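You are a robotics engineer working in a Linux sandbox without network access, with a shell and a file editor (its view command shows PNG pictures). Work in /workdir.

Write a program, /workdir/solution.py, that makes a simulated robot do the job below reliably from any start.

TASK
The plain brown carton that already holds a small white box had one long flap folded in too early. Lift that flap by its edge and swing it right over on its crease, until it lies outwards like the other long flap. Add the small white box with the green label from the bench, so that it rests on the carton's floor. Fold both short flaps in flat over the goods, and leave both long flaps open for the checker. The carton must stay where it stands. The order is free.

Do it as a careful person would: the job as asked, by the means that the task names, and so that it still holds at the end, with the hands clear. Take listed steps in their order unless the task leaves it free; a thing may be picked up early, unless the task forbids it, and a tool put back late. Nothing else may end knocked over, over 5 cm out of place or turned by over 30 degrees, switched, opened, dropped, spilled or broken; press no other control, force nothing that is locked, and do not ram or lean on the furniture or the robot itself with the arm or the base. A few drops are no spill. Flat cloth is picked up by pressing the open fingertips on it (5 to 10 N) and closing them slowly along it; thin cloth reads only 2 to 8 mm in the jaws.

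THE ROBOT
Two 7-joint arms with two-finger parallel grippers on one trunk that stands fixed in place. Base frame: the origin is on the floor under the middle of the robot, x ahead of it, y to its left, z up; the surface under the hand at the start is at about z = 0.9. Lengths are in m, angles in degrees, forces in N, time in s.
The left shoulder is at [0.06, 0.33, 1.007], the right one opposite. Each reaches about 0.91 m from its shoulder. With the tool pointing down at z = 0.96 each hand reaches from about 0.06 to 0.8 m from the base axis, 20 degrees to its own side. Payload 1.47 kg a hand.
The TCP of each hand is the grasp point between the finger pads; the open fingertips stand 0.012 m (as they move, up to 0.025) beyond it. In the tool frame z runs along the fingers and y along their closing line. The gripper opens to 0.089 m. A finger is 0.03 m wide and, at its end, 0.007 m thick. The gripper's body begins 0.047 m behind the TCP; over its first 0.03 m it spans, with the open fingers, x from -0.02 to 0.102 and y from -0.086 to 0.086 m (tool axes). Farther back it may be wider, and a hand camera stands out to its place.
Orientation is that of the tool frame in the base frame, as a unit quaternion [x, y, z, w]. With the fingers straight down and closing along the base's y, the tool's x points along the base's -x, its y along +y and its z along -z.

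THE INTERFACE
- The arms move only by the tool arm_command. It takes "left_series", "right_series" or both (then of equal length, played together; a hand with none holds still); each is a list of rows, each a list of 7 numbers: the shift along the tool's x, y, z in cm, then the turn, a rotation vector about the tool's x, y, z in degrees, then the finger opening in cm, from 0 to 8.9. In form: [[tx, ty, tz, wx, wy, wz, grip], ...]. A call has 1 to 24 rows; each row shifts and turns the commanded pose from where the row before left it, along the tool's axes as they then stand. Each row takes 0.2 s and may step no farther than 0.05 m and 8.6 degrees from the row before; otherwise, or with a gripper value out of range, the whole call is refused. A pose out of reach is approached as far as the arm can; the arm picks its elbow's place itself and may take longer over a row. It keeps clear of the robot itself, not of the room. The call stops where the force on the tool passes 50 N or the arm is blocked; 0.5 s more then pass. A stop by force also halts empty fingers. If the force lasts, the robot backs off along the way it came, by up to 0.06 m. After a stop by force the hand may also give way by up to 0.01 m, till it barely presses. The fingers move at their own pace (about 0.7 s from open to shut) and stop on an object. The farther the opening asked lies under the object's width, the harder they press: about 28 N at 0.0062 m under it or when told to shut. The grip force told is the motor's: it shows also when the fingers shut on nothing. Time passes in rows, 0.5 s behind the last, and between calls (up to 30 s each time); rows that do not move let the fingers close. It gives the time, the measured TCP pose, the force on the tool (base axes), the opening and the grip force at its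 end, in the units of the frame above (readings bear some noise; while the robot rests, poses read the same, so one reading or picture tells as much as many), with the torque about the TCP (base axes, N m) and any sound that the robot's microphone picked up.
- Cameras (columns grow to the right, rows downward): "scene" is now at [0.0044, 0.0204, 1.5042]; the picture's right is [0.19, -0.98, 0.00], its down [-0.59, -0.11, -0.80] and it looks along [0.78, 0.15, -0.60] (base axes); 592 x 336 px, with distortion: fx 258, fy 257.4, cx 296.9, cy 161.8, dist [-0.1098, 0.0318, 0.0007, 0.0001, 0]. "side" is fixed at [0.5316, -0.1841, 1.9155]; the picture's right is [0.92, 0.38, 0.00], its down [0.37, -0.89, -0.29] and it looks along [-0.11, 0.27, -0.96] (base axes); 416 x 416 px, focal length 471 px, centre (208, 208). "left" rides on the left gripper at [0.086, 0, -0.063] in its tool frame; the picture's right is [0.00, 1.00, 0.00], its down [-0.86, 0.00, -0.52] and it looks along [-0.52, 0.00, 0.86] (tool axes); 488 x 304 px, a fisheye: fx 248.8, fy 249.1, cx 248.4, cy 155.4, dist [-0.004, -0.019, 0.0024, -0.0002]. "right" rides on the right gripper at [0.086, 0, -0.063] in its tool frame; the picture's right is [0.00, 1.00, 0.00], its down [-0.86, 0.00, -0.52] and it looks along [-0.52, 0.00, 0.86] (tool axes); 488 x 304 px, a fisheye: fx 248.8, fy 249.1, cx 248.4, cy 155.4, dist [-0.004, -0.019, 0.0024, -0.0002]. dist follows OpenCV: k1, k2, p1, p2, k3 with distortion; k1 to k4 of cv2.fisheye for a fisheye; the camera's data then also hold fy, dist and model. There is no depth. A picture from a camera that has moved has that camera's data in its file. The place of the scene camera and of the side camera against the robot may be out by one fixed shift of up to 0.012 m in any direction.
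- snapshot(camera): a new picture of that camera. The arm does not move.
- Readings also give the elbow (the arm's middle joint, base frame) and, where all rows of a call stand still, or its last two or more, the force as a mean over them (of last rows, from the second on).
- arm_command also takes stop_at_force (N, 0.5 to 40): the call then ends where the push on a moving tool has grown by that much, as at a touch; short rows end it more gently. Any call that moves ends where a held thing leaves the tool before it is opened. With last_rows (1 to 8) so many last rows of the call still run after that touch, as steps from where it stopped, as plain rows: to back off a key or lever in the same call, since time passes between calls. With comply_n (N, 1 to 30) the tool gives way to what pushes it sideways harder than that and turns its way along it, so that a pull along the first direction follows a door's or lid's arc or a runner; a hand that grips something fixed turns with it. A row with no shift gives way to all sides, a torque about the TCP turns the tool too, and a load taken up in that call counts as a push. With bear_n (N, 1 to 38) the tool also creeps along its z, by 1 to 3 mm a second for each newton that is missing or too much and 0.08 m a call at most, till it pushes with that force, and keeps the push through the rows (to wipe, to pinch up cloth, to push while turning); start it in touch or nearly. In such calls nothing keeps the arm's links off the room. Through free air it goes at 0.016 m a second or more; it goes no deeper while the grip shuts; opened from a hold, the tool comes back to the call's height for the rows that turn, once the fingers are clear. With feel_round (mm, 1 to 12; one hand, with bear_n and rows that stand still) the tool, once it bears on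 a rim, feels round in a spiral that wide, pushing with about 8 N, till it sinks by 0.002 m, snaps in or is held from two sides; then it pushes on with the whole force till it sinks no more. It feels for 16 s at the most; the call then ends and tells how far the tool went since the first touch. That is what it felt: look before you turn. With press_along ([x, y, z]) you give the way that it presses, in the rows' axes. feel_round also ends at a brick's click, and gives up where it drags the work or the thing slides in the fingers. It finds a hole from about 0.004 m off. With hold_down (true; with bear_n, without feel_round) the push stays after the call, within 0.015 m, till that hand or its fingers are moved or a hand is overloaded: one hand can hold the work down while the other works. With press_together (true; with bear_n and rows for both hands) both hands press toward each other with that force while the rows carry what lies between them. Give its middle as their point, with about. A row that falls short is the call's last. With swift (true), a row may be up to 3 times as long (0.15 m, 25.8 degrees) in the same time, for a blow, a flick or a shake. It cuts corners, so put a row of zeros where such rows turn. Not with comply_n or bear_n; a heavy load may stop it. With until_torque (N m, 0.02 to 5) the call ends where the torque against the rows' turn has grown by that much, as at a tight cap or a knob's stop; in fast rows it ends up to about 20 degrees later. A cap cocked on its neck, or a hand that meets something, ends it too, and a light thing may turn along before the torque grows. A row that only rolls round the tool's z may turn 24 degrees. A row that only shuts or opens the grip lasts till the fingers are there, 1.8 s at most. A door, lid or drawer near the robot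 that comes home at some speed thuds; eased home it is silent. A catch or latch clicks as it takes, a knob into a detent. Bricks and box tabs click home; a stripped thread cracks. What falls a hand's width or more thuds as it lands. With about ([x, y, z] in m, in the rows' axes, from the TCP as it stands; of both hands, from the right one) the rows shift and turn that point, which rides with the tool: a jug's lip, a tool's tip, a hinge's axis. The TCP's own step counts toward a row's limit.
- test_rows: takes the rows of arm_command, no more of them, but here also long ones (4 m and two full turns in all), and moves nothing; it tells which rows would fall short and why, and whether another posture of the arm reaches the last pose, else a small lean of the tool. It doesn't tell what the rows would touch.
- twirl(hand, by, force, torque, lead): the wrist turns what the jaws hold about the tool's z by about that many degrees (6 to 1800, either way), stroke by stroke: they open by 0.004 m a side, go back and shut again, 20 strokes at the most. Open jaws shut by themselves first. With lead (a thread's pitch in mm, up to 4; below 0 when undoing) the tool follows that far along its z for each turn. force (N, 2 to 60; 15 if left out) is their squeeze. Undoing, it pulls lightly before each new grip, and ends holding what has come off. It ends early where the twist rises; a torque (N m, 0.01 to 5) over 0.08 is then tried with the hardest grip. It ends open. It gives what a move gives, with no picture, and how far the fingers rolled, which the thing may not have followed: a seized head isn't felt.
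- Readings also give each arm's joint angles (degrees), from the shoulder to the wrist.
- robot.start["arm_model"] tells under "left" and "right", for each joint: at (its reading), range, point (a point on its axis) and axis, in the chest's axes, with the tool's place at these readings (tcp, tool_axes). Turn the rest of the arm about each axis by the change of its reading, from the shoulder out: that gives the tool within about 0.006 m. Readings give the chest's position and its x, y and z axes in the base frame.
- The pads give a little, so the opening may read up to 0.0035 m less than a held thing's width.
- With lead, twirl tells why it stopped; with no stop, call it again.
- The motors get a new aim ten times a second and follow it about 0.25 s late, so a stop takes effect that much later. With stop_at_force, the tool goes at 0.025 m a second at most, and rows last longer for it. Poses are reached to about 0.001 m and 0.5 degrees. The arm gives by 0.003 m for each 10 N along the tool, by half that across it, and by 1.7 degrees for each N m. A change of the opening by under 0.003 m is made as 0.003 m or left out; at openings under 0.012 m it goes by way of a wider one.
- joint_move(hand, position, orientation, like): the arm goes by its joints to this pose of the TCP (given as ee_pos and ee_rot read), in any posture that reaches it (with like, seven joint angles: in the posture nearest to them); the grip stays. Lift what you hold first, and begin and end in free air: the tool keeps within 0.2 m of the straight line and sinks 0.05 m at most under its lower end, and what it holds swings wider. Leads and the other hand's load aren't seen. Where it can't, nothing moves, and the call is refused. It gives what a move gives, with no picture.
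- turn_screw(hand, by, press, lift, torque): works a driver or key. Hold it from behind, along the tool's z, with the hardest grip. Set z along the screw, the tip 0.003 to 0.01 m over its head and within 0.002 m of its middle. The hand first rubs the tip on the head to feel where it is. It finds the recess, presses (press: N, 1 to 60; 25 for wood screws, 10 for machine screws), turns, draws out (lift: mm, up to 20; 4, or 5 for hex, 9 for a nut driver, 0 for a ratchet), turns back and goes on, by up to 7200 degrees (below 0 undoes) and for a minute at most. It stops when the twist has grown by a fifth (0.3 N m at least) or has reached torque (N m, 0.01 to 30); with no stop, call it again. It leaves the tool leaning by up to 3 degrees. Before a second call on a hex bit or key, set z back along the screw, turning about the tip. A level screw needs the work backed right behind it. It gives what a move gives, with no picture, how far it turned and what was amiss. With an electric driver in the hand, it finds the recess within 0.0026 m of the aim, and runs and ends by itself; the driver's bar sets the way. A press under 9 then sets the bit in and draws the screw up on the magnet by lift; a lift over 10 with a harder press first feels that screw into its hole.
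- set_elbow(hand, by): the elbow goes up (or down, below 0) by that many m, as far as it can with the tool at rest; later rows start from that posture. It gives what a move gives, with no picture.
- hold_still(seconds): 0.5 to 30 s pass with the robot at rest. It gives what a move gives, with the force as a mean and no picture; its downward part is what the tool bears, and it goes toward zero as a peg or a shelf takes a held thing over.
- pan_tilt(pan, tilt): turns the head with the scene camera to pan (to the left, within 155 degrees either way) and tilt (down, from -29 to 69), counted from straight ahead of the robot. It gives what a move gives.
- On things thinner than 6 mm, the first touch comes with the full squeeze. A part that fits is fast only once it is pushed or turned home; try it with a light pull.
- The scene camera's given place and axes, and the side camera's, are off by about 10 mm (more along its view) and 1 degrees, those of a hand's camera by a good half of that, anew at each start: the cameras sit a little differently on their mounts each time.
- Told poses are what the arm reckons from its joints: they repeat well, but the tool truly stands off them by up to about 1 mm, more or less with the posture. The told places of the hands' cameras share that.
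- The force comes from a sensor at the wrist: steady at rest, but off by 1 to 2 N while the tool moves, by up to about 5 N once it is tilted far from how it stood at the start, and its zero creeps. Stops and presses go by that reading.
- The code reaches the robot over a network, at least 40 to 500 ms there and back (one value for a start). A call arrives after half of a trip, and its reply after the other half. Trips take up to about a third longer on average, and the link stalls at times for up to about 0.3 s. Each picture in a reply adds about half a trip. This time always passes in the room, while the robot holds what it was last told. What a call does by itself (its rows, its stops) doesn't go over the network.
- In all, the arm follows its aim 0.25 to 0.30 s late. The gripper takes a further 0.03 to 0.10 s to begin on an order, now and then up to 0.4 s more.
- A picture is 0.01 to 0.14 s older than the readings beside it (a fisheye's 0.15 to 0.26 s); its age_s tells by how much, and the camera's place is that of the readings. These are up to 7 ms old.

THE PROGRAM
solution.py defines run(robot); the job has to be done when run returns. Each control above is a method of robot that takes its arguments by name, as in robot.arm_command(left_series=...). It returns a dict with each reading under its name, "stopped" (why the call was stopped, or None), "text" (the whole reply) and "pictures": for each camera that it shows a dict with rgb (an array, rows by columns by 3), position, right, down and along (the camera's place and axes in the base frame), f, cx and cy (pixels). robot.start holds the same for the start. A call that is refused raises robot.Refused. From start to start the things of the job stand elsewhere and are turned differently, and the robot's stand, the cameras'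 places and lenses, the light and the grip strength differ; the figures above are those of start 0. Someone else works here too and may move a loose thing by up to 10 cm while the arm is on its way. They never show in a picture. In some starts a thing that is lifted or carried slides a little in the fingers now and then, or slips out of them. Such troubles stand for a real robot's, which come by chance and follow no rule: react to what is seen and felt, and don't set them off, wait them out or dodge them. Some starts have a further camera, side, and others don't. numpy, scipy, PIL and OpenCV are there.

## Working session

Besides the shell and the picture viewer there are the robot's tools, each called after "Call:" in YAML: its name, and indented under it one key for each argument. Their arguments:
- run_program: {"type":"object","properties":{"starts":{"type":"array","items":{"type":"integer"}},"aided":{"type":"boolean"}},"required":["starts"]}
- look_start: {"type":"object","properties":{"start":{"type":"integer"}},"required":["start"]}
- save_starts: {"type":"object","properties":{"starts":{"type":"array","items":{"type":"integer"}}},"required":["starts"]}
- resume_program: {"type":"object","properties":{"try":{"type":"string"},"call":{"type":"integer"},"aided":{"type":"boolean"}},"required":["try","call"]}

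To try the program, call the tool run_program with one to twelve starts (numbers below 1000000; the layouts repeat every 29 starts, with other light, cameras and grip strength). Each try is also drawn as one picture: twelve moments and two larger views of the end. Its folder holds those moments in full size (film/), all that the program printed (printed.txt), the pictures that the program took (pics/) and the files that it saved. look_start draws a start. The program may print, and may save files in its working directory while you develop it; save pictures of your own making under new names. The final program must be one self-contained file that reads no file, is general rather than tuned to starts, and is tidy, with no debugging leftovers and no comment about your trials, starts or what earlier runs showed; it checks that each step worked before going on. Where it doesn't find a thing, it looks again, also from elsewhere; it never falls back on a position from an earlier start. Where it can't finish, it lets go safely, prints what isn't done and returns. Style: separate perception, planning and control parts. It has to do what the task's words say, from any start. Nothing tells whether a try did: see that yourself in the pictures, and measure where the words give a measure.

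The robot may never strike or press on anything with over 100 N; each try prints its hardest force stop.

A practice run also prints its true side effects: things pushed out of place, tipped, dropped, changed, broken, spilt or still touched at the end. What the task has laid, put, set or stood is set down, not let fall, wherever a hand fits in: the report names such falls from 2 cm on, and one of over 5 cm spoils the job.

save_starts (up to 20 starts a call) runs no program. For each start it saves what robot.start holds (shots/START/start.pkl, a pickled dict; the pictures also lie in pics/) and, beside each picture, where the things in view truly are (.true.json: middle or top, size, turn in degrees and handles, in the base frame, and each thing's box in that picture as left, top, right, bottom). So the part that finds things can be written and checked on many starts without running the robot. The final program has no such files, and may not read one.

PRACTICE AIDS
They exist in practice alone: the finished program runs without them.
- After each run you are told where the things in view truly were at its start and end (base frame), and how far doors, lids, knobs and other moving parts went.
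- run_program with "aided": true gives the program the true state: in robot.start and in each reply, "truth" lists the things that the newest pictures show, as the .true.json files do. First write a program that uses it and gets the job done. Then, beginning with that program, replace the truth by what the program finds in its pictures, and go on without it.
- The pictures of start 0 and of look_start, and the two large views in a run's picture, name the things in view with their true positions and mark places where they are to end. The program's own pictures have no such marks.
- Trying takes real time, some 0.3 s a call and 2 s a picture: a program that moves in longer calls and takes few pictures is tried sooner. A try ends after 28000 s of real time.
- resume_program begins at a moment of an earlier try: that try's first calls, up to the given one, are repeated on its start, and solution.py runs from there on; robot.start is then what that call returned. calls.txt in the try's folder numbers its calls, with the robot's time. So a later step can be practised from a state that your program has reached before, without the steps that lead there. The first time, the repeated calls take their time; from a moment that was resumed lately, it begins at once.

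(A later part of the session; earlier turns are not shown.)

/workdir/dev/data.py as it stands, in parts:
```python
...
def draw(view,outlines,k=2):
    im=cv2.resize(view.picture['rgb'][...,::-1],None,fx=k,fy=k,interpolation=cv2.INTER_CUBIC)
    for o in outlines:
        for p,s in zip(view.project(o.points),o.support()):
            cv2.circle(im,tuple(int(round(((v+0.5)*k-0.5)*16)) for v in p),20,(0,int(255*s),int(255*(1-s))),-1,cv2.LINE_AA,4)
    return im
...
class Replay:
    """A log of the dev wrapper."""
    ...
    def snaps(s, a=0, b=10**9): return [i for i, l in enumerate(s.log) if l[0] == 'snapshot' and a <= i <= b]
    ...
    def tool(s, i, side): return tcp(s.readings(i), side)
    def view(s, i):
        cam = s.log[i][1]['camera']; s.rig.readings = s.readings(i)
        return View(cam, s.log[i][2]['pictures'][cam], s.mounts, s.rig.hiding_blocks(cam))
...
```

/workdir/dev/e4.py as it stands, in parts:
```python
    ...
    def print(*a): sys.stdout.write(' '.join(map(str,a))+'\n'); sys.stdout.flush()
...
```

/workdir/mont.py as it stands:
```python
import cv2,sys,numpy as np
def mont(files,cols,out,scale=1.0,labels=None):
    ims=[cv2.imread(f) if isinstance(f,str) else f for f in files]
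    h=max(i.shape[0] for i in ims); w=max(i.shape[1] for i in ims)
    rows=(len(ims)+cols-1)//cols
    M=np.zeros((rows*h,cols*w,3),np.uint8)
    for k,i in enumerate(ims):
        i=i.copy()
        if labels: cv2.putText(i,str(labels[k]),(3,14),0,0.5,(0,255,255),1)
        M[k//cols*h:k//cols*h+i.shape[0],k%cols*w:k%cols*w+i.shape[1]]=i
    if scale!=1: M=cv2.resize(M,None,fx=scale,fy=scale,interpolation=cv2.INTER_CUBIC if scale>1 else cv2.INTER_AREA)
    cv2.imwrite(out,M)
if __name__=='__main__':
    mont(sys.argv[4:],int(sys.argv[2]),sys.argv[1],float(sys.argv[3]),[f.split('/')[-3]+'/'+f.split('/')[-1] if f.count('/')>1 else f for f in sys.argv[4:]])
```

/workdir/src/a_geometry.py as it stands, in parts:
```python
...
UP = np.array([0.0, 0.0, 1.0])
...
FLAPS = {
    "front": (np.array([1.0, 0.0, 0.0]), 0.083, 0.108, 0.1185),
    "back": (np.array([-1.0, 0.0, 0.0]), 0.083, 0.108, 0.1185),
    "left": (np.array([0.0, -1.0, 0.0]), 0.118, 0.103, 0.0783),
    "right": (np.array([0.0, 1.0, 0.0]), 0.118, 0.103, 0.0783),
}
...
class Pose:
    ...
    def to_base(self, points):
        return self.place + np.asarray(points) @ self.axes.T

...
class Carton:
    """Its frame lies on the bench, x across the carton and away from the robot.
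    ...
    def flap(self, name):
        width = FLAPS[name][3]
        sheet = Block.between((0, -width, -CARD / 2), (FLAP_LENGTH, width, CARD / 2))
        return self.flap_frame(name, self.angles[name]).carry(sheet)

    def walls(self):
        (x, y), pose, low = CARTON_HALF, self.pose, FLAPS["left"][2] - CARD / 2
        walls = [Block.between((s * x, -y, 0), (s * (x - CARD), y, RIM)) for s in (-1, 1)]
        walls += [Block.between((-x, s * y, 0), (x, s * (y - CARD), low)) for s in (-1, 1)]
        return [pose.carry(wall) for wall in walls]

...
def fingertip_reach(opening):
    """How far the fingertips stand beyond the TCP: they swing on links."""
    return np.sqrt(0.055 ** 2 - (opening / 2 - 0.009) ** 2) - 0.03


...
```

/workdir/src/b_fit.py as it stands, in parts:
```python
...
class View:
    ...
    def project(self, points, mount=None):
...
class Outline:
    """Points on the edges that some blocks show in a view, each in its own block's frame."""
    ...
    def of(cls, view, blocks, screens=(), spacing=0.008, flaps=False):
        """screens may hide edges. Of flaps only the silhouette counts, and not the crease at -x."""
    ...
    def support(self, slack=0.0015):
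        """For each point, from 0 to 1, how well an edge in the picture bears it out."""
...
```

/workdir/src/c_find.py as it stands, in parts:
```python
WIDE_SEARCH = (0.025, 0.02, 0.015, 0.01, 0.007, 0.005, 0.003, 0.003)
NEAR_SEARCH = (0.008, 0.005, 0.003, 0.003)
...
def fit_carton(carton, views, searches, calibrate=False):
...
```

Call:
run_program:
  starts: [116,117,118,119,120,121,122,123]

```text
start 116: the program ran to its end; ended at 330 s after 198 calls; force stops 0; side effects: none; picture: runs/019_start116/film.png
truly, at the start (base frame, m): order box long back flap middle [0.576, -0.08, 1.023], turned to 21.6 degrees (shut 0.0, open 190.0); box of cable clips middle [0.317, 0.426, 0.925], turned 129.0 degrees; order box inside top [0.53, -0.08, 0.904], turned -90.0 degrees; order box short left flap middle [0.53, 0.061, 1.036], turned to 125.0 degrees (shut 0.0, open 190.0); order box short right flap middle [0.53, -0.221, 1.036], turned to 125.0 degrees (shut 0.0, open 190.0); order box long front flap middle [0.407, -0.08, 1.007], turned to 180.5 degrees (shut 0.0, open 190.0); order box middle [0.53, -0.08, 0.953], turned -90.0 degrees; box of wood screws middle [0.53, -0.14, 0.934], turned -90.0 degrees
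truly, at the end (base frame, m): order box long back flap middle [0.653, -0.08, 1.007], turned to 180.7 degrees (shut 0.0, open 190.0); box of cable clips middle [0.529, -0.026, 0.929], turned 60.0 degrees; order box inside top [0.53, -0.08, 0.904], turned -90.0 degrees; order box short left flap middle [0.53, -0.002, 1.004], turned to 2.1 degrees (shut 0.0, open 190.0); order box short right flap middle [0.53, -0.158, 1.004], turned to 1.5 degrees (shut 0.0, open 190.0); order box long front flap middle [0.407, -0.08, 1.007], turned to 180.9 degrees (shut 0.0, open 190.0); staple gun lever middle [0.548, 0.456, 1.032], turned to -0.0 degrees (shut 0.0, open 22.0); staple gun magazine slider middle [0.529, 0.334, 0.916], slid to 0.0 (shut 0.0, open 0.09); box of wood screws middle [0.53, -0.14, 0.934], turned -90.0 degrees; staple gun middle [0.545, 0.436, 0.961], turned -99.0 degrees; order box middle [0.53, -0.08, 0.953], turned -90.0 degrees; stretch film dispenser middle [0.669, 0.263, 0.936], turned -52.0 degrees; tape gun middle [0.638, -0.386, 0.933], turned -112.0 degrees
truly, parts that move: order box long back flap turns from 0 (shut) to 190 (open) degrees: 21.6 at the start, 21.6 to 180.7 on the way, 180.7 at the end; order box short left flap turns from 0 (shut) to 190 (open) degrees: 125 at the start, 2.1 to 125.1 on the way, 2.1 at the end; order box short right flap turns from 0 (shut) to 190 (open) degrees: 125 at the start, 1.5 to 125.1 on the way, 1.5 at the end; order box long front flap turns from 0 (shut) to 190 (open) degrees: 180.5 at the start, 180.5 to 180.9 on the way, 180.9 at the end; staple gun lever turns from 0 (shut) to 22 (open) degrees: -0 at the start, -0 to -0 on the way, -0 at the end; staple gun magazine slider slides from 0 (shut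) to 90 (open) mm: 0 at the start, 0 to 0 on the way, 0 at the end; tape gun tape roll turns from 0 (shut) to 360 (open) degrees: 0.1 at the start, 0.1 to 0.1 on the way, 0.1 at the end; tape gun pressure roller turns from 0 (shut) to 360 (open) degrees: -0 at the start, -0 to -0 on the way, -0 at the end
Trying again: the box slipped out of the fingers.
Done.

start 117: the program ran to its end; ended at 343 s after 155 calls; force stops 0; side effects: none; picture: runs/019_start117/film.png
truly, at the start (base frame, m): order box long back flap middle [0.626, -0.13, 1.023], turned to 21.6 degrees (shut 0.0, open 190.0); box of cable clips middle [0.335, 0.129, 0.925], turned -85.0 degrees; order box inside top [0.58, -0.13, 0.904], turned -90.0 degrees; order box short left flap middle [0.58, 0.011, 1.036], turned to 125.0 degrees (shut 0.0, open 190.0); order box short right flap middle [0.58, -0.271, 1.036], turned to 125.0 degrees (shut 0.0, open 190.0); order box long front flap middle [0.457, -0.13, 1.007], turned to 180.5 degrees (shut 0.0, open 190.0); order box middle [0.58, -0.13, 0.953], turned -90.0 degrees; box of wood screws middle [0.58, -0.19, 0.934], turned -90.0 degrees; staple gun magazine slider middle [0.579, 0.284, 0.916], slid to 0.0 (shut 0.0, open 0.09); stretch film dispenser middle [0.719, 0.213, 0.936], turned -52.0 degrees; staple gun lever middle [0.598, 0.406, 1.032], turned to -0.0 degrees (shut 0.0, open 22.0)
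truly, at the end (base frame, m): order box long back flap middle [0.703, -0.13, 1.007], turned to 181.2 degrees (shut 0.0, open 190.0); box of cable clips middle [0.578, -0.077, 0.929], turned 60.0 degrees; order box inside top [0.58, -0.13, 0.904], turned -90.0 degrees; order box short left flap middle [0.58, -0.052, 1.004], turned to 1.6 degrees (shut 0.0, open 190.0); order box short right flap middle [0.58, -0.208, 1.005], turned to 2.4 degrees (shut 0.0, open 190.0); order box long front flap middle [0.457, -0.13, 1.007], turned to 181.1 degrees (shut 0.0, open 190.0); staple gun lever middle [0.598, 0.406, 1.032], turned to -0.0 degrees (shut 0.0, open 22.0); box of wood screws middle [0.58, -0.19, 0.934], turned -90.0 degrees; staple gun magazine slider middle [0.579, 0.284, 0.916], slid to 0.0 (shut 0.0, open 0.09); staple gun middle [0.595, 0.386, 0.961], turned -99.0 degrees; order box middle [0.58, -0.13, 0.953], turned -90.0 degrees
truly, parts that move: order box long back flap turns from 0 (shut) to 190 (open) degrees: 21.6 at the start, 21.6 to 181.2 on the way, 181.2 at the end; order box short left flap turns from 0 (shut) to 190 (open) degrees: 125 at the start, 1.6 to 125.1 on the way, 1.6 at the end; order box short right flap turns from 0 (shut) to 190 (open) degrees: 125 at the start, 2.4 to 125.2 on the way, 2.4 at the end; order box long front flap turns from 0 (shut) to 190 (open) degrees: 180.5 at the start, 180.5 to 181.1 on the way, 181.1 at the end; staple gun magazine slider slides from 0 (shut) to 90 (open) mm: 0 at the start, 0 to 0 on the way, 0 at the end; staple gun lever turns from 0 (shut) to 22 (open) degrees: -0 at the start, -0 to -0 on the way, -0 at the end; tape gun tape roll turns from 0 (shut) to 360 (open) degrees: 0.1 at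 the start, 0.1 to 0.1 on the way, 0.1 at the end; cable reel first socket flap turns from 0 (shut) to 95 (open) degrees: 0 at the start, 0 to 0 on the way, 0 at the end
Done.

start 118: the program ran to its end; ended at 696 s after 350 calls; force stops 0; side effects: none; picture: runs/019_start118/film.png
truly, at the start (base frame, m): order box long back flap middle [0.626, -0.13, 1.023], turned to 21.6 degrees (shut 0.0, open 190.0); box of cable clips middle [0.489, 0.336, 0.925], turned 24.0 degrees; order box inside top [0.58, -0.13, 0.904], turned -90.0 degrees; order box short left flap middle [0.58, 0.011, 1.036], turned to 125.0 degrees (shut 0.0, open 190.0); order box short right flap middle [0.58, -0.271, 1.036], turned to 125.0 degrees (shut 0.0, open 190.0); order box long front flap middle [0.457, -0.13, 1.007], turned to 180.5 degrees (shut 0.0, open 190.0); box of wood screws middle [0.58, -0.19, 0.934], turned -90.0 degrees; order box middle [0.58, -0.13, 0.953], turned -90.0 degrees
truly, at the end (base frame, m): order box long back flap middle [0.703, -0.13, 1.006], turned to 182.7 degrees (shut 0.0, open 190.0); box of cable clips middle [0.581, -0.075, 0.929], turned 127.0 degrees; order box inside top [0.58, -0.13, 0.904], turned -90.0 degrees; order box short left flap middle [0.58, -0.052, 1.004], turned to 1.5 degrees (shut 0.0, open 190.0); order box short right flap middle [0.58, -0.208, 1.006], turned to 4.4 degrees (shut 0.0, open 190.0); order box long front flap middle [0.457, -0.13, 1.007], turned to 181.0 degrees (shut 0.0, open 190.0); staple gun lever middle [0.598, 0.406, 1.032], turned to -0.0 degrees (shut 0.0, open 22.0); box of wood screws middle [0.58, -0.19, 0.934], turned -90.0 degrees; staple gun magazine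 slider middle [0.579, 0.284, 0.916], slid to 0.0 (shut 0.0, open 0.09); staple gun middle [0.595, 0.386, 0.961], turned -99.0 degrees; order box middle [0.58, -0.13, 0.953], turned -90.0 degrees
truly, parts that move: order box long back flap turns from 0 (shut) to 190 (open) degrees: 21.6 at the start, 21.6 to 182.7 on the way, 182.7 at the end; order box short left flap turns from 0 (shut) to 190 (open) degrees: 125 at the start, 1.5 to 125.1 on the way, 1.5 at the end; order box short right flap turns from 0 (shut) to 190 (open) degrees: 125 at the start, 4.4 to 125.2 on the way, 4.4 at the end; order box long front flap turns from 0 (shut) to 190 (open) degrees: 180.5 at the start, 180.5 to 181 on the way, 181 at the end; staple gun lever turns from 0 (shut) to 22 (open) degrees: -0 at the start, -0 to -0 on the way, -0 at the end; staple gun magazine slider slides from 0 (shut) to 90 (open) mm: 0 at the start, 0 to 0 on the way, 0 at the end; tape gun tape roll turns from 0 (shut) to 360 (open) degrees: 0.1 at the start, 0.1 to 0.1 on the way, 0.1 at the end; cable reel first socket flap turns from 0 (shut) to 95 (open) degrees: 0 at the start, 0 to 0 on the way, 0 at the end
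Trying again: the box was moved.
Trying again: the box slipped out of the fingers.
Trying again: the box slipped out of the fingers.
Done.

start 119: the program ran to its end; ended at 285 s after 140 calls; force stops 0; side effects: none; picture: runs/019_start119/film.png
truly, at the start (base frame, m): order box long back flap middle [0.576, -0.08, 1.023], turned to 21.6 degrees (shut 0.0, open 190.0); box of cable clips middle [0.285, 0.066, 0.925], turned 69.0 degrees; order box inside top [0.53, -0.08, 0.904], turned -90.0 degrees; order box short left flap middle [0.53, 0.061, 1.036], turned to 125.0 degrees (shut 0.0, open 190.0); order box short right flap middle [0.53, -0.221, 1.036], turned to 125.0 degrees (shut 0.0, open 190.0); order box long front flap middle [0.407, -0.08, 1.007], turned to 180.5 degrees (shut 0.0, open 190.0); order box middle [0.53, -0.08, 0.953], turned -90.0 degrees; box of wood screws middle [0.53, -0.14, 0.934], turned -90.0 degrees; staple gun magazine slider middle [0.529, 0.334, 0.916], slid to 0.0 (shut 0.0, open 0.09); stretch film dispenser middle [0.669, 0.263, 0.936], turned -52.0 degrees; staple gun lever middle [0.548, 0.456, 1.032], turned to -0.0 degrees (shut 0.0, open 22.0)
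truly, at the end (base frame, m): order box long back flap middle [0.653, -0.08, 1.007], turned to 180.7 degrees (shut 0.0, open 190.0); box of cable clips middle [0.535, -0.028, 0.929], turned -135.0 degrees; order box inside top [0.53, -0.08, 0.904], turned -90.0 degrees; order box short left flap middle [0.53, -0.002, 1.004], turned to 1.0 degrees (shut 0.0, open 190.0); order box short right flap middle [0.53, -0.158, 1.004], turned to 2.1 degrees (shut 0.0, open 190.0); order box long front flap middle [0.407, -0.08, 1.007], turned to 181.0 degrees (shut 0.0, open 190.0); staple gun lever middle [0.548, 0.456, 1.032], turned to -0.0 degrees (shut 0.0, open 22.0); staple gun magazine slider middle [0.529, 0.334, 0.916], slid to 0.0 (shut 0.0, open 0.09); box of wood screws middle [0.53, -0.14, 0.934], turned -90.0 degrees; staple gun middle [0.545, 0.436, 0.961], turned -99.0 degrees; order box middle [0.53, -0.08, 0.953], turned -90.0 degrees; stretch film dispenser middle [0.669, 0.263, 0.936], turned -52.0 degrees; tape gun middle [0.638, -0.386, 0.933], turned -112.0 degrees
truly, parts that move: order box long back flap turns from 0 (shut) to 190 (open) degrees: 21.6 at the start, 21.6 to 180.7 on the way, 180.7 at the end; order box short left flap turns from 0 (shut) to 190 (open) degrees: 125 at the start, 1 to 125.1 on the way, 1 at the end; order box short right flap turns from 0 (shut) to 190 (open) degrees: 125 at the start, 2.1 to 125.1 on the way, 2.1 at the end; order box long front flap turns from 0 (shut) to 190 (open) degrees: 180.5 at the start, 180.5 to 181 on the way, 181 at the end; staple gun magazine slider slides from 0 (shut) to 90 (open) mm: 0 at the start, 0 to 0 on the way, 0 at the end; staple gun lever turns from 0 (shut) to 22 (open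) degrees: -0 at the start, -0 to -0 on the way, -0 at the end; tape gun tape roll turns from 0 (shut) to 360 (open) degrees: 0.1 at the start, 0.1 to 0.1 on the way, 0.1 at the end; tape gun pressure roller turns from 0 (shut) to 360 (open) degrees: -0 at the start, -0 to -0 on the way, -0 at the end
Done.

start 120: the program ran to its end; ended at 403 s after 207 calls; force stops 0; side effects: none; picture: runs/019_start120/film.png
truly, at the start (base frame, m): order box long back flap middle [0.576, -0.18, 1.023], turned to 21.6 degrees (shut 0.0, open 190.0); box of cable clips middle [0.411, 0.278, 0.925], turned -47.0 degrees; order box inside top [0.53, -0.18, 0.904], turned -90.0 degrees; order box short left flap middle [0.53, -0.039, 1.036], turned to 125.0 degrees (shut 0.0, open 190.0); order box short right flap middle [0.53, -0.321, 1.036], turned to 125.0 degrees (shut 0.0, open 190.0); order box long front flap middle [0.407, -0.18, 1.007], turned to 180.5 degrees (shut 0.0, open 190.0); stretch film dispenser middle [0.669, 0.163, 0.936], turned -52.0 degrees; staple gun magazine slider middle [0.529, 0.234, 0.916], slid to 0.0 (shut 0.0, open 0.09); order box middle [0.53, -0.18, 0.953], turned -90.0 degrees; staple gun lever middle [0.548, 0.356, 1.032], turned to -0.0 degrees (shut 0.0, open 22.0); stretch film dispenser film roll middle [0.729, 0.21, 0.936], turned to -0.0 degrees (shut 0.0, open 360.0); box of wood screws middle [0.53, -0.24, 0.934], turned -90.0 degrees; staple gun middle [0.545, 0.336, 0.961], turned -99.0 degrees
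truly, at the end (base frame, m): order box long back flap middle [0.653, -0.18, 1.007], turned to 181.1 degrees (shut 0.0, open 190.0); box of cable clips middle [0.531, -0.126, 0.929], turned 112.0 degrees; order box short left flap middle [0.53, -0.102, 1.004], turned to 2.1 degrees (shut 0.0, open 190.0); order box short right flap middle [0.53, -0.258, 1.004], turned to 1.8 degrees (shut 0.0, open 190.0); order box long front flap middle [0.407, -0.18, 1.007], turned to 181.1 degrees (shut 0.0, open 190.0); staple gun lever middle [0.548, 0.356, 1.032], turned to -0.0 degrees (shut 0.0, open 22.0); staple gun middle [0.545, 0.336, 0.961], turned -99.0 degrees; box of wood screws middle [0.53, -0.24, 0.934], turned -90.0 degrees; order box middle [0.53, -0.18, 0.953], turned -90.0 degrees; staple gun magazine slider middle [0.529, 0.234, 0.916], slid to 0.0 (shut 0.0, open 0.09); cable reel first socket flap middle [0.604, 0.603, 1.096], turned to 0.0 degrees (shut 0.0, open 95.0); stretch film dispenser middle [0.669, 0.163, 0.936], turned -52.0 degrees
truly, parts that move: order box long back flap turns from 0 (shut) to 190 (open) degrees: 21.6 at the start, 21.6 to 181.1 on the way, 181.1 at the end; order box short left flap turns from 0 (shut) to 190 (open) degrees: 125 at the start, 2.1 to 125.1 on the way, 2.1 at the end; order box short right flap turns from 0 (shut) to 190 (open) degrees: 125 at the start, 1.8 to 125.2 on the way, 1.8 at the end; order box long front flap turns from 0 (shut) to 190 (open) degrees: 180.5 at the start, 180.5 to 181.1 on the way, 181.1 at the end; staple gun magazine slider slides from 0 (shut) to 90 (open) mm: 0 at the start, 0 to 0 on the way, 0 at the end; staple gun lever turns from 0 (shut) to 22 (open) degrees: -0 at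 the start, -0 to -0 on the way, -0 at the end; stretch film dispenser film roll turns from 0 (shut) to 360 (open) degrees: -0 at the start, -0 to -0 on the way, -0 at the end; cable reel first socket flap turns from 0 (shut) to 95 (open) degrees: 0 at the start, 0 to 0 on the way, 0 at the end
Done.

start 121: the program ran to its end; ended at 286 s after 143 calls; force stops 0; side effects: none; picture: runs/019_start121/film.png
truly, at the start (base frame, m): order box long back flap middle [0.576, -0.08, 1.023], turned to 21.6 degrees (shut 0.0, open 190.0); box of cable clips middle [0.334, 0.061, 0.925], turned -119.0 degrees; order box inside top [0.53, -0.08, 0.904], turned -90.0 degrees; order box short left flap middle [0.53, 0.061, 1.036], turned to 125.0 degrees (shut 0.0, open 190.0); order box short right flap middle [0.53, -0.221, 1.036], turned to 125.0 degrees (shut 0.0, open 190.0); order box long front flap middle [0.407, -0.08, 1.007], turned to 180.5 degrees (shut 0.0, open 190.0); order box middle [0.53, -0.08, 0.953], turned -90.0 degrees; box of wood screws middle [0.53, -0.14, 0.934], turned -90.0 degrees; staple gun magazine slider middle [0.529, 0.334, 0.916], slid to 0.0 (shut 0.0, open 0.09); stretch film dispenser middle [0.669, 0.263, 0.936], turned -52.0 degrees; staple gun lever middle [0.548, 0.456, 1.032], turned to -0.0 degrees (shut 0.0, open 22.0)
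truly, at the end (base frame, m): order box long back flap middle [0.653, -0.08, 1.007], turned to 181.3 degrees (shut 0.0, open 190.0); box of cable clips middle [0.531, -0.02, 0.929], turned 30.0 degrees; order box short left flap middle [0.53, -0.002, 1.004], turned to 2.1 degrees (shut 0.0, open 190.0); order box short right flap middle [0.53, -0.158, 1.005], turned to 2.2 degrees (shut 0.0, open 190.0); order box long front flap middle [0.407, -0.08, 1.007], turned to 181.0 degrees (shut 0.0, open 190.0); staple gun lever middle [0.548, 0.456, 1.032], turned to -0.0 degrees (shut 0.0, open 22.0); staple gun magazine slider middle [0.529, 0.334, 0.916], slid to 0.0 (shut 0.0, open 0.09); box of wood screws middle [0.53, -0.14, 0.934], turned -90.0 degrees; staple gun middle [0.545, 0.436, 0.961], turned -99.0 degrees; order box middle [0.53, -0.08, 0.953], turned -90.0 degrees; stretch film dispenser middle [0.669, 0.263, 0.936], turned -52.0 degrees; tape gun middle [0.638, -0.386, 0.933], turned -112.0 degrees
truly, parts that move: order box long back flap turns from 0 (shut) to 190 (open) degrees: 21.6 at the start, 21.6 to 181.3 on the way, 181.3 at the end; order box short left flap turns from 0 (shut) to 190 (open) degrees: 125 at the start, 2.1 to 125.1 on the way, 2.1 at the end; order box short right flap turns from 0 (shut) to 190 (open) degrees: 125 at the start, 2.2 to 125.2 on the way, 2.2 at the end; order box long front flap turns from 0 (shut) to 190 (open) degrees: 180.5 at the start, 180.5 to 181 on the way, 181 at the end; staple gun magazine slider slides from 0 (shut) to 90 (open) mm: 0 at the start, 0 to 0 on the way, 0 at the end; staple gun lever turns from 0 (shut) to 22 (open) degrees: -0 at the start, -0 to -0 on the way, -0 at the end;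 tape gun tape roll turns from 0 (shut) to 360 (open) degrees: 0.1 at the start, 0.1 to 0.1 on the way, 0.1 at the end; tape gun pressure roller turns from 0 (shut) to 360 (open) degrees: -0 at the start, -0 to -0 on the way, -0 at the end
Done.

start 122: the program ran to its end; ended at 314 s after 158 calls; force stops 0; side effects: none; picture: runs/019_start122/film.png
truly, at the start (base frame, m): order box long back flap middle [0.626, -0.13, 1.023], turned to 21.6 degrees (shut 0.0, open 190.0); box of cable clips middle [0.464, 0.347, 0.925], turned 159.0 degrees; order box inside top [0.58, -0.13, 0.904], turned -90.0 degrees; order box short left flap middle [0.58, 0.011, 1.036], turned to 125.0 degrees (shut 0.0, open 190.0); order box short right flap middle [0.58, -0.271, 1.036], turned to 125.0 degrees (shut 0.0, open 190.0); order box long front flap middle [0.457, -0.13, 1.007], turned to 180.5 degrees (shut 0.0, open 190.0); box of wood screws middle [0.58, -0.19, 0.934], turned -90.0 degrees; staple gun magazine slider middle [0.579, 0.284, 0.916], slid to 0.0 (shut 0.0, open 0.09); order box middle [0.58, -0.13, 0.953], turned -90.0 degrees; staple gun lever middle [0.598, 0.406, 1.032], turned to -0.0 degrees (shut 0.0, open 22.0); stretch film dispenser middle [0.719, 0.213, 0.936], turned -52.0 degrees
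truly, at the end (base frame, m): order box long back flap middle [0.703, -0.13, 1.007], turned to 180.7 degrees (shut 0.0, open 190.0); box of cable clips middle [0.579, -0.076, 0.929], turned -52.0 degrees; order box short left flap middle [0.58, -0.052, 1.004], turned to 1.9 degrees (shut 0.0, open 190.0); order box short right flap middle [0.58, -0.208, 1.005], turned to 2.2 degrees (shut 0.0, open 190.0); order box long front flap middle [0.457, -0.13, 1.007], turned to 181.0 degrees (shut 0.0, open 190.0); staple gun lever middle [0.598, 0.406, 1.032], turned to -0.0 degrees (shut 0.0, open 22.0); box of wood screws middle [0.58, -0.19, 0.934], turned -90.0 degrees; staple gun magazine slider middle [0.579, 0.284, 0.916], slid to 0.0 (shut 0.0, open 0.09); staple gun middle [0.595, 0.386, 0.961], turned -99.0 degrees; order box middle [0.58, -0.13, 0.953], turned -90.0 degrees
truly, parts that move: order box long back flap turns from 0 (shut) to 190 (open) degrees: 21.6 at the start, 21.6 to 180.7 on the way, 180.7 at the end; order box short left flap turns from 0 (shut) to 190 (open) degrees: 125 at the start, 1.9 to 125.1 on the way, 1.9 at the end; order box short right flap turns from 0 (shut) to 190 (open) degrees: 125 at the start, 2.2 to 125.1 on the way, 2.2 at the end; order box long front flap turns from 0 (shut) to 190 (open) degrees: 180.5 at the start, 180.5 to 181 on the way, 181 at the end; staple gun magazine slider slides from 0 (shut) to 90 (open) mm: 0 at the start, 0 to 0 on the way, 0 at the end; staple gun lever turns from 0 (shut) to 22 (open) degrees: -0 at the start, -0 to -0 on the way, -0 at the end; tape gun tape roll turns from 0 (shut) to 360 (open) degrees: 0.1 at the start, 0.1 to 0.1 on the way, 0.1 at the end; cable reel first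 socket flap turns from 0 (shut) to 95 (open) degrees: 0 at the start, 0 to 0 on the way, 0 at the end
Done.

start 123: the program ran to its end; ended at 291 s after 144 calls; force stops 0; side effects: none; picture: runs/019_start123/film.png
truly, at the start (base frame, m): order box long back flap middle [0.576, -0.18, 1.023], turned to 21.6 degrees (shut 0.0, open 190.0); box of cable clips middle [0.465, 0.153, 0.925], turned -160.0 degrees; order box inside top [0.53, -0.18, 0.904], turned -90.0 degrees; order box short left flap middle [0.53, -0.039, 1.036], turned to 125.0 degrees (shut 0.0, open 190.0); order box short right flap middle [0.53, -0.321, 1.036], turned to 125.0 degrees (shut 0.0, open 190.0); order box long front flap middle [0.407, -0.18, 1.007], turned to 180.5 degrees (shut 0.0, open 190.0); stretch film dispenser middle [0.669, 0.163, 0.936], turned -52.0 degrees; staple gun magazine slider middle [0.529, 0.234, 0.916], slid to 0.0 (shut 0.0, open 0.09); order box middle [0.53, -0.18, 0.953], turned -90.0 degrees; staple gun lever middle [0.548, 0.356, 1.032], turned to -0.0 degrees (shut 0.0, open 22.0); stretch film dispenser film roll middle [0.729, 0.21, 0.936], turned to -0.0 degrees (shut 0.0, open 360.0); staple gun middle [0.545, 0.336, 0.961], turned -99.0 degrees; box of wood screws middle [0.53, -0.24, 0.934], turned -90.0 degrees
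truly, at the end (base frame, m): order box long back flap middle [0.653, -0.18, 1.007], turned to 180.8 degrees (shut 0.0, open 190.0); box of cable clips middle [0.531, -0.126, 0.929], turned 120.0 degrees; order box inside top [0.53, -0.18, 0.904], turned -90.0 degrees; order box short left flap middle [0.53, -0.102, 1.004], turned to 1.8 degrees (shut 0.0, open 190.0); order box short right flap middle [0.53, -0.258, 1.005], turned to 2.2 degrees (shut 0.0, open 190.0); order box long front flap middle [0.407, -0.18, 1.007], turned to 181.1 degrees (shut 0.0, open 190.0); staple gun lever middle [0.548, 0.356, 1.032], turned to -0.0 degrees (shut 0.0, open 22.0); staple gun middle [0.545, 0.336, 0.961], turned -99.0 degrees; box of wood screws middle [0.53, -0.24, 0.934], turned -90.0 degrees; order box middle [0.53, -0.18, 0.953], turned -90.0 degrees; staple gun magazine slider middle [0.529, 0.234, 0.916], slid to 0.0 (shut 0.0, open 0.09); cable reel first socket flap middle [0.605, 0.603, 1.096], turned to 0.0 degrees (shut 0.0, open 95.0); stretch film dispenser middle [0.669, 0.163, 0.936], turned -52.0 degrees
truly, parts that move: order box long back flap turns from 0 (shut) to 190 (open) degrees: 21.6 at the start, 21.6 to 180.8 on the way, 180.8 at the end; order box short left flap turns from 0 (shut) to 190 (open) degrees: 125 at the start, 1.8 to 125.1 on the way, 1.8 at the end; order box short right flap turns from 0 (shut) to 190 (open) degrees: 125 at the start, 2.2 to 125.2 on the way, 2.2 at the end; order box long front flap turns from 0 (shut) to 190 (open) degrees: 180.5 at the start, 180.5 to 181.1 on the way, 181.1 at the end; staple gun magazine slider slides from 0 (shut) to 90 (open) mm: 0 at the start, 0 to 0 on the way, 0 at the end;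 staple gun lever turns from 0 (shut) to 22 (open) degrees: -0 at the start, -0 to -0 on the way, -0 at the end; stretch film dispenser film roll turns from 0 (shut) to 360 (open) degrees: -0 at the start, -0 to -0 on the way, -0 at the end; cable reel first socket flap turns from 0 (shut) to 95 (open) degrees: 0 at the start, 0 to 0 on the way, 0 at the end
Done.
```

```bash
cd /workdir; grep "fit_carton\|carton_support\|swing\|STOP\|find_carton" runs/019_start118/out.txt | cut -c1-200; for r in runs/019*; do echo $r $(grep "fit_carton" $r/out.txt | sed -n '1p;$p' | cut -c12-) $(tail -1 $r/out.txt); done
```

```text
  #9 carton_support -> 0.895 (0.0s)
  #9 carton_support -> 0.655 (0.0s)
  #9 carton_support -> 0.897 (0.0s)
  #9 carton_support -> 0.569 (0.0s)
#9 find_carton -> [0.897, Carton([0.5793, -0.1343] 0.2 [181.0, 21.1, 126.1, 124.3])] (2.8s)
fit_carton Carton([0.58, -0.1302] 0.2 [181.0, 20.9, 125.5, 124.2])
#27 carton_support -> 0.909 (0.0s)
  #27 t42 > swing back 180.500
    fit_carton Carton([0.5802, -0.1301] 0.2 [181.2, 182.9, 125.4, 124.1])
    #49 carton_support -> 0.885 (0.0s)
    #49 carton_support -> 0.885 (0.0s)
  fit_carton Carton([0.5804, -0.1302] 0.2 [181.5, 183.0, 125.4, 124.1])
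  #81 carton_support -> 0.879 (0.0s)
  #81 carton_support -> 0.879 (0.0s)
      #109 STOP right stopped in row 6 (right hand): the held thing left the tool; the comma [0.4344, 0.3077, 0.9812] [-0.7, 0.0, 0.2] 0.0528 []
  fit_carton Carton([0.5803, -0.1303] 0.2 [181.6, 183.1, 125.4, 124.3])
  #128 carton_support -> 0.868 (0.0s)
  #128 carton_support -> 0.868 (0.0s)
  fit_carton Carton([0.5803, -0.1302] 0.2 [181.5, 183.2, 125.5, 124.0])
  #176 carton_support -> 0.871 (0.0s)
  #176 carton_support -> 0.871 (0.0s)
      #298 STOP left stopped in row 13 (left hand): the force on the tool changed by as muc [0.5913, -0.0879, 0.9491] [0.1, 0.2, 0.1] 0.064 []
  #314 t620 > swing left 1.500
  #325 t649 > swing right 1.500
    fit_carton Carton([0.5801, -0.131] 0.1 [183.4, 183.5, -0.2, 1.2])
    #350 carton_support -> 0.781 (0.0s)
    fit_carton Carton([0.5801, -0.131] 0.1 [183.4, 183.5, -0.2, 1.2])
    fit_carton Carton([0.5801, -0.131] 0.1 [183.4, 183.5, -0.2, 1.2])
    #350 carton_support -> 0.781 (0.0s)
    #350 carton_support -> 0.781 (0.0s)
    #350 carton_support -> 0.781 (0.0s)
runs/019_start116 Carton([0.5295, -0.0795] -0.1 [180.9, 21.3, 124.9, 124.9]) ton Carton([0.5295, -0.0795] -0.1 [181.2, 181.1, 2.4, 0.5]) end t 330.2 calls 199 cpu 50
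runs/019_start117 Carton([0.5792, -0.1311] 0.0 [181.1, 21.2, 126.1, 123.8]) ton Carton([0.5794, -0.1312] 0.1 [181.9, 181.4, 0.9, 1.6]) end t 340.0 calls 156 cpu 39
runs/019_start118 Carton([0.58, -0.1302] 0.2 [181.0, 20.9, 125.5, 124.2]) ton Carton([0.5801, -0.131] 0.1 [183.4, 183.5, -0.2, 1.2]) end t 695.2 calls 351 cpu 133
runs/019_start119 Carton([0.5299, -0.0809] 0.2 [180.8, 21.1, 125.0, 124.8]) ton Carton([0.5298, -0.0813] 0.2 [181.6, 181.0, 1.3, 1.8]) end t 283.6 calls 141 cpu 43
runs/019_start120 Carton([0.5303, -0.181] 0.2 [180.9, 20.9, 125.6, 124.4]) ton Carton([0.5305, -0.1811] 0.2 [181.6, 181.0, 1.9, 0.9]) end t 401.1 calls 208 cpu 59
runs/019_start121 Carton([0.5304, -0.081] 0.1 [181.0, 21.1, 125.1, 124.7]) ton Carton([0.5306, -0.0813] 0.1 [181.4, 181.2, 2.2, 1.6]) end t 285.3 calls 144 cpu 53
runs/019_start122 Carton([0.5795, -0.1305] 0.1 [181.0, 20.9, 126.2, 123.5]) ton Carton([0.5796, -0.1304] 0.2 [181.5, 181.1, 0.6, 0.3]) end t 312.8 calls 159 cpu 31
runs/019_start123 Carton([0.5296, -0.1801] -0.0 [180.9, 21.0, 125.5, 124.6]) ton Carton([0.5297, -0.1801] -0.0 [181.3, 180.9, 1.6, 0.9]) end t 290.0 calls 145 cpu 39
```

View /workdir/runs/019_start118/film.png

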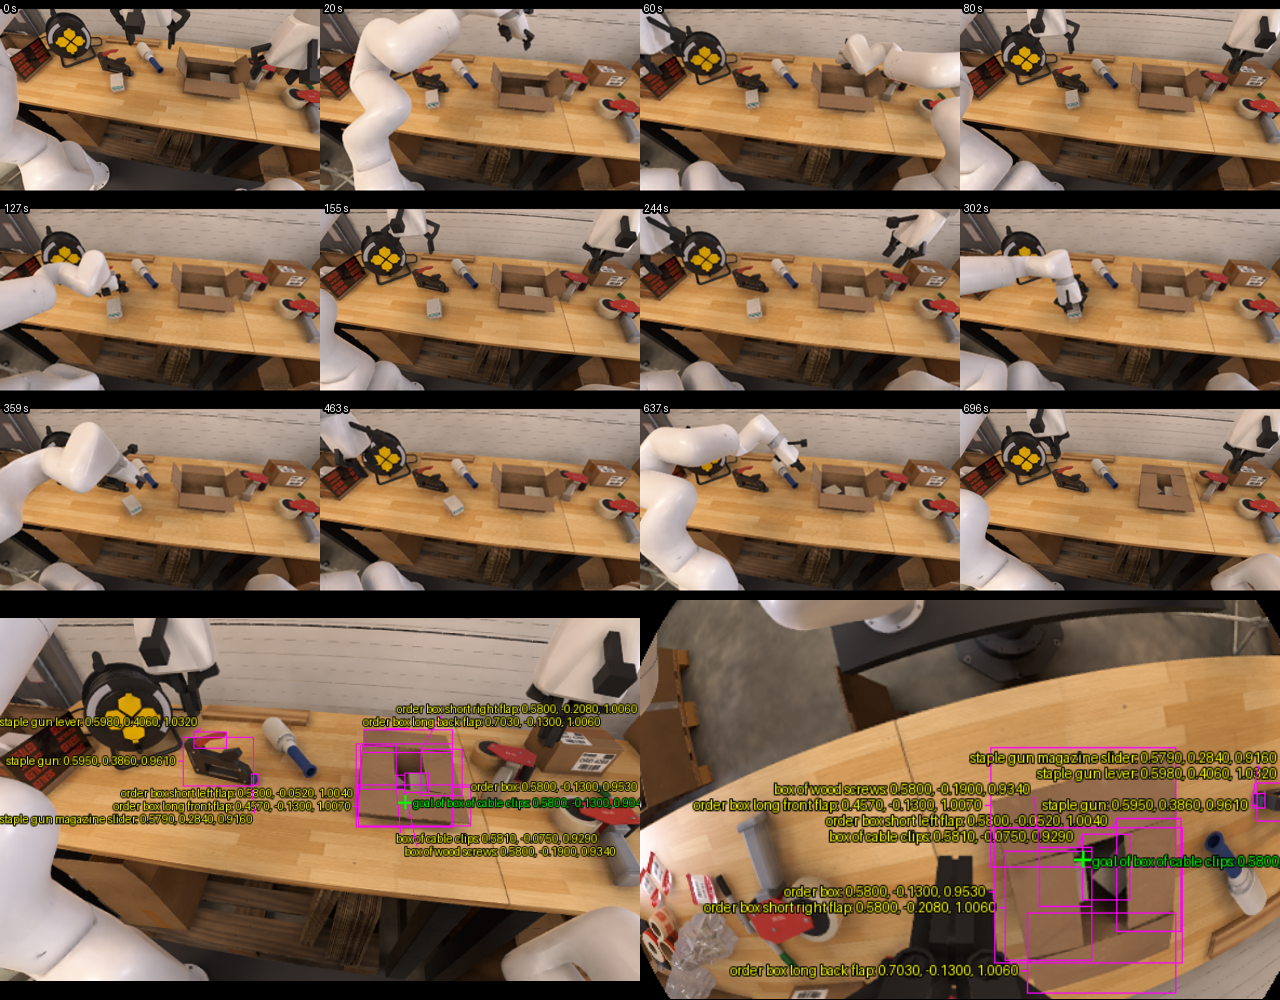

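```bash
cd /workdir; cat > dev/t44.py <<'E'
from data import *
import re
for d in sorted(glob.glob('/workdir/runs/'+sys.argv[1])):
    run=d.split('/')[-1]; r=Replay(run); txt=open(d+'/out.txt').read()
    for m in re.finditer(r'#(\d+) t\d+ > swing (\w+)',txt):
        i=int(m[1])
        while not (r.log[i][0]=='arm_command' and r.log[i][1].get('stop_at_force') and r.log[i+1][0]=='arm_command' and not r.log[i+1][1].get('stop_at_force') and len(list(r.log[i+1][1].values())[0])<=4): i+=1
        kw=r.log[i][1]; side='left' if 'left_series' in kw else 'right'; t=r.tool(i,side); rep=r.log[i][2]
        tip=t.to_base([(s*0.015,0,fingertip_reach(0.0)) for s in (-1,1)])
        print(run,m[2],side,'tips',tip[tip[:,2].argmin()].round(4),'z',t.axes[:,2].round(2),'x',t.axes[:,0].round(2),'w',rep[side+'_width'],rep[side+'_force'],'rows',len(kw[side+'_series']))
E
timeout 300 python3 -u dev/t44.py '019*'
```

```text
019_start116 back right tips [ 0.674 -0.08   1.009] z [ 0.65  0.   -0.76] x [0.76 0.   0.65] w 0.0 [-0.2, -0.2, 0.8] rows 8
019_start116 left left tips [ 0.53  -0.021  1.007] z [-0.   -0.64 -0.77] x [-0.01 -0.77  0.64] w 0.0 [-0.7, 0.2, 0.1] rows 8
019_start116 right right tips [ 0.529 -0.137  1.007] z [ 0.    0.64 -0.77] x [0.   0.77 0.64] w 0.0 [-0.5, 0.9, -0.4] rows 7
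019_start117 back right tips [ 0.723 -0.131  1.009] z [ 0.64 -0.01 -0.77] x [ 0.77 -0.    0.64] w 0.0 [-0.1, 0.1, 0.4] rows 7
019_start117 left left tips [ 0.579 -0.074  1.007] z [ 0.   -0.64 -0.77] x [ 0.   -0.77  0.64] w 0.0 [0.0, 0.5, -0.5] rows 8
019_start117 right right tips [ 0.579 -0.189  1.008] z [ 0.    0.64 -0.76] x [-0.    0.76  0.64] w 0.0 [-0.1, -0.2, 0.2] rows 7
019_start118 back right tips [ 0.724 -0.13   1.01 ] z [ 0.64 -0.   -0.77] x [ 0.77 -0.    0.64] w 0.0 [-0.7, 0.4, 0.2] rows 7
019_start118 left left tips [ 0.58  -0.072  1.007] z [ 0.   -0.64 -0.76] x [ 0.01 -0.76  0.64] w 0.0 [-0.8, 1.0, -0.3] rows 8
019_start118 right right tips [ 0.581 -0.187  1.008] z [-0.01  0.65 -0.76] x [0.   0.76 0.65] w 0.0 [-0.1, 0.4, 1.4] rows 8
019_start119 back right tips [ 0.674 -0.081  1.01 ] z [ 0.64  0.   -0.77] x [0.77 0.   0.64] w 0.0 [0.0, 0.3, 0.6] rows 7
019_start119 left left tips [ 0.529 -0.023  1.006] z [ 0.   -0.64 -0.77] x [ 0.01 -0.77  0.64] w 0.0 [0.0, 0.0, 0.2] rows 7
019_start119 right right tips [ 0.53  -0.138  1.007] z [-0.    0.64 -0.77] x [0.   0.77 0.64] w 0.0 [-0.3, -0.6, 0.3] rows 7
019_start120 back right tips [ 0.674 -0.181  1.009] z [ 0.64 -0.   -0.77] x [0.77 0.   0.64] w 0.0 [0.3, -0.1, 0.6] rows 7
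019_start120 left left tips [ 0.529 -0.123  1.007] z [ 0.   -0.64 -0.77] x [ 0.01 -0.77  0.64] w 0.0 [-0.2, 0.4, 0.2] rows 7
019_start120 right right tips [ 0.53  -0.238  1.007] z [-0.    0.64 -0.77] x [-0.    0.77  0.64] w 0.0 [0.3, 0.6, 0.4] rows 7
019_start121 back right tips [ 0.674 -0.081  1.009] z [ 0.64  0.   -0.77] x [0.77 0.   0.64] w 0.0 [-1.2, -0.3, 0.0] rows 8
019_start121 left left tips [ 0.53  -0.024  1.007] z [ 0.   -0.64 -0.76] x [ 0.   -0.76  0.64] w 0.0 [-0.2, 0.2, -0.3] rows 7
019_start121 right right tips [ 0.531 -0.139  1.007] z [ 0.    0.64 -0.77] x [0.   0.77 0.64] w 0.0 [0.0, -0.2, 0.2] rows 7
019_start122 back right tips [ 0.724 -0.131  1.01 ] z [ 0.64 -0.   -0.77] x [0.77 0.01 0.64] w 0.0 [-1.2, -0.5, -0.4] rows 8
019_start122 left left tips [ 0.58  -0.072  1.007] z [ 0.01 -0.64 -0.77] x [ 0.   -0.77  0.64] w 0.0 [1.2, -0.2, 0.8] rows 7
019_start122 right right tips [ 0.579 -0.188  1.007] z [ 0.    0.64 -0.76] x [0.   0.76 0.64] w 0.0 [-0.2, 0.2, 0.3] rows 7
019_start123 back right tips [ 0.674 -0.18   1.01 ] z [ 0.65  0.   -0.76] x [0.76 0.   0.65] w 0.0 [-0.2, 0.1, 0.2] rows 7
019_start123 left left tips [ 0.53  -0.121  1.007] z [ 0.   -0.64 -0.77] x [ 0.   -0.77  0.64] w 0.0 [0.9, -1.2, -0.7] rows 8
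019_start123 right right tips [ 0.53  -0.237  1.007] z [-0.    0.64 -0.76] x [0.   0.76 0.64] w 0.0 [0.1, 0.3, 0.2] rows 8
```

```bash
cd /workdir; cat > dev/t45.py <<'E'
from data import *
r=Replay('019_start118'); 
ids=r.snaps(0,27); views=[r.view(i) for i in ids]
c=fit_carton(Carton(np.array([0.58,-0.13,0.9]),0,dict(front=181,back=21.6,left=125,right=125)),views,WIDE_SEARCH,calibrate=True)
print(r.mounts)
c=Carton(np.array([0.58,-0.13,0.9]),0,dict(front=181,back=182.7,left=1.5,right=4.4))
ims=[]
for i in r.snaps(0,350)[-5:]:
    v=r.view(i); o=Outline.of(v,[c.flap(n) for n in FLAPS],c.walls(),flaps=True)
    px=v.project(c.place+0.1*UP).astype(int)*3
    im=np.pad(draw(v,[o],3),((300,300),(300,300),(0,0)))[px[1]:px[1]+600,px[0]:px[0]+600]
    print(i,v.name,o.support().mean(),v.picture.get('age_s'),fit_carton(c,[v],NEAR_SEARCH)); ims.append(im)
ims.append(ims[0]*0)
cv2.imwrite('/workdir/v/a.png',np.vstack([np.hstack(ims[:3]),np.hstack(ims[3:])]))
E
timeout 300 python3 -u dev/t45.py
```

```text
{'scene': array([ 0.007,  0.008, -0.004, -0.004, -0.001, -0.003]), 'left': array([-0.001,  0.004,  0.001,  0.007, -0.002,  0.006]), 'right': array([ 0.005, -0.004, -0.002, -0.006, -0.006, -0.008])}
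339 right 0.5339636515051804 0.219 Carton(place=array([ 0.58 , -0.131,  0.9  ]), yaw=np.float64(0.148931025520709), angles={'front': np.float64(184.86704592104584), 'back': np.float64(186.9679867561041), 'left': np.float64(-2.05237904326497), 'right': np.float64(-2.2545881320816554)})
342 right 0.43454853160107715 0.201 Carton(place=array([ 0.579, -0.132,  0.9  ]), yaw=np.float64(0.0512366912061898), angles={'front': np.float64(184.5065523852516), 'back': np.float64(186.97902952593236), 'left': np.float64(-2.89025865449026), 'right': np.float64(3.0575725055197873)})
348 scene 0.9304825563266137 0.084 Carton(place=array([ 0.579, -0.13 ,  0.9  ]), yaw=np.float64(0.2599558831907891), angles={'front': np.float64(180.8333960747282), 'back': np.float64(182.76769303598527), 'left': np.float64(1.4131089069846277), 'right': np.float64(2.9687268657693093)})
349 left 0.839647830896122 0.203 Carton(place=array([ 0.58, -0.13,  0.9 ]), yaw=np.float64(0.40837602262102257), angles={'front': np.float64(183.15906700282747), 'back': np.float64(183.6372725823457), 'left': np.float64(2.043139924026933), 'right': np.float64(2.273093006428777)})
350 right 0.7906978906874331 0.199 Carton(place=array([ 0.58, -0.13,  0.9 ]), yaw=np.float64(0.27570134632718946), angles={'front': np.float64(184.67410326419812), 'back': np.float64(183.63077908844414), 'left': np.float64(-1.298774964619002), 'right': np.float64(8.04831488036919)})
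```

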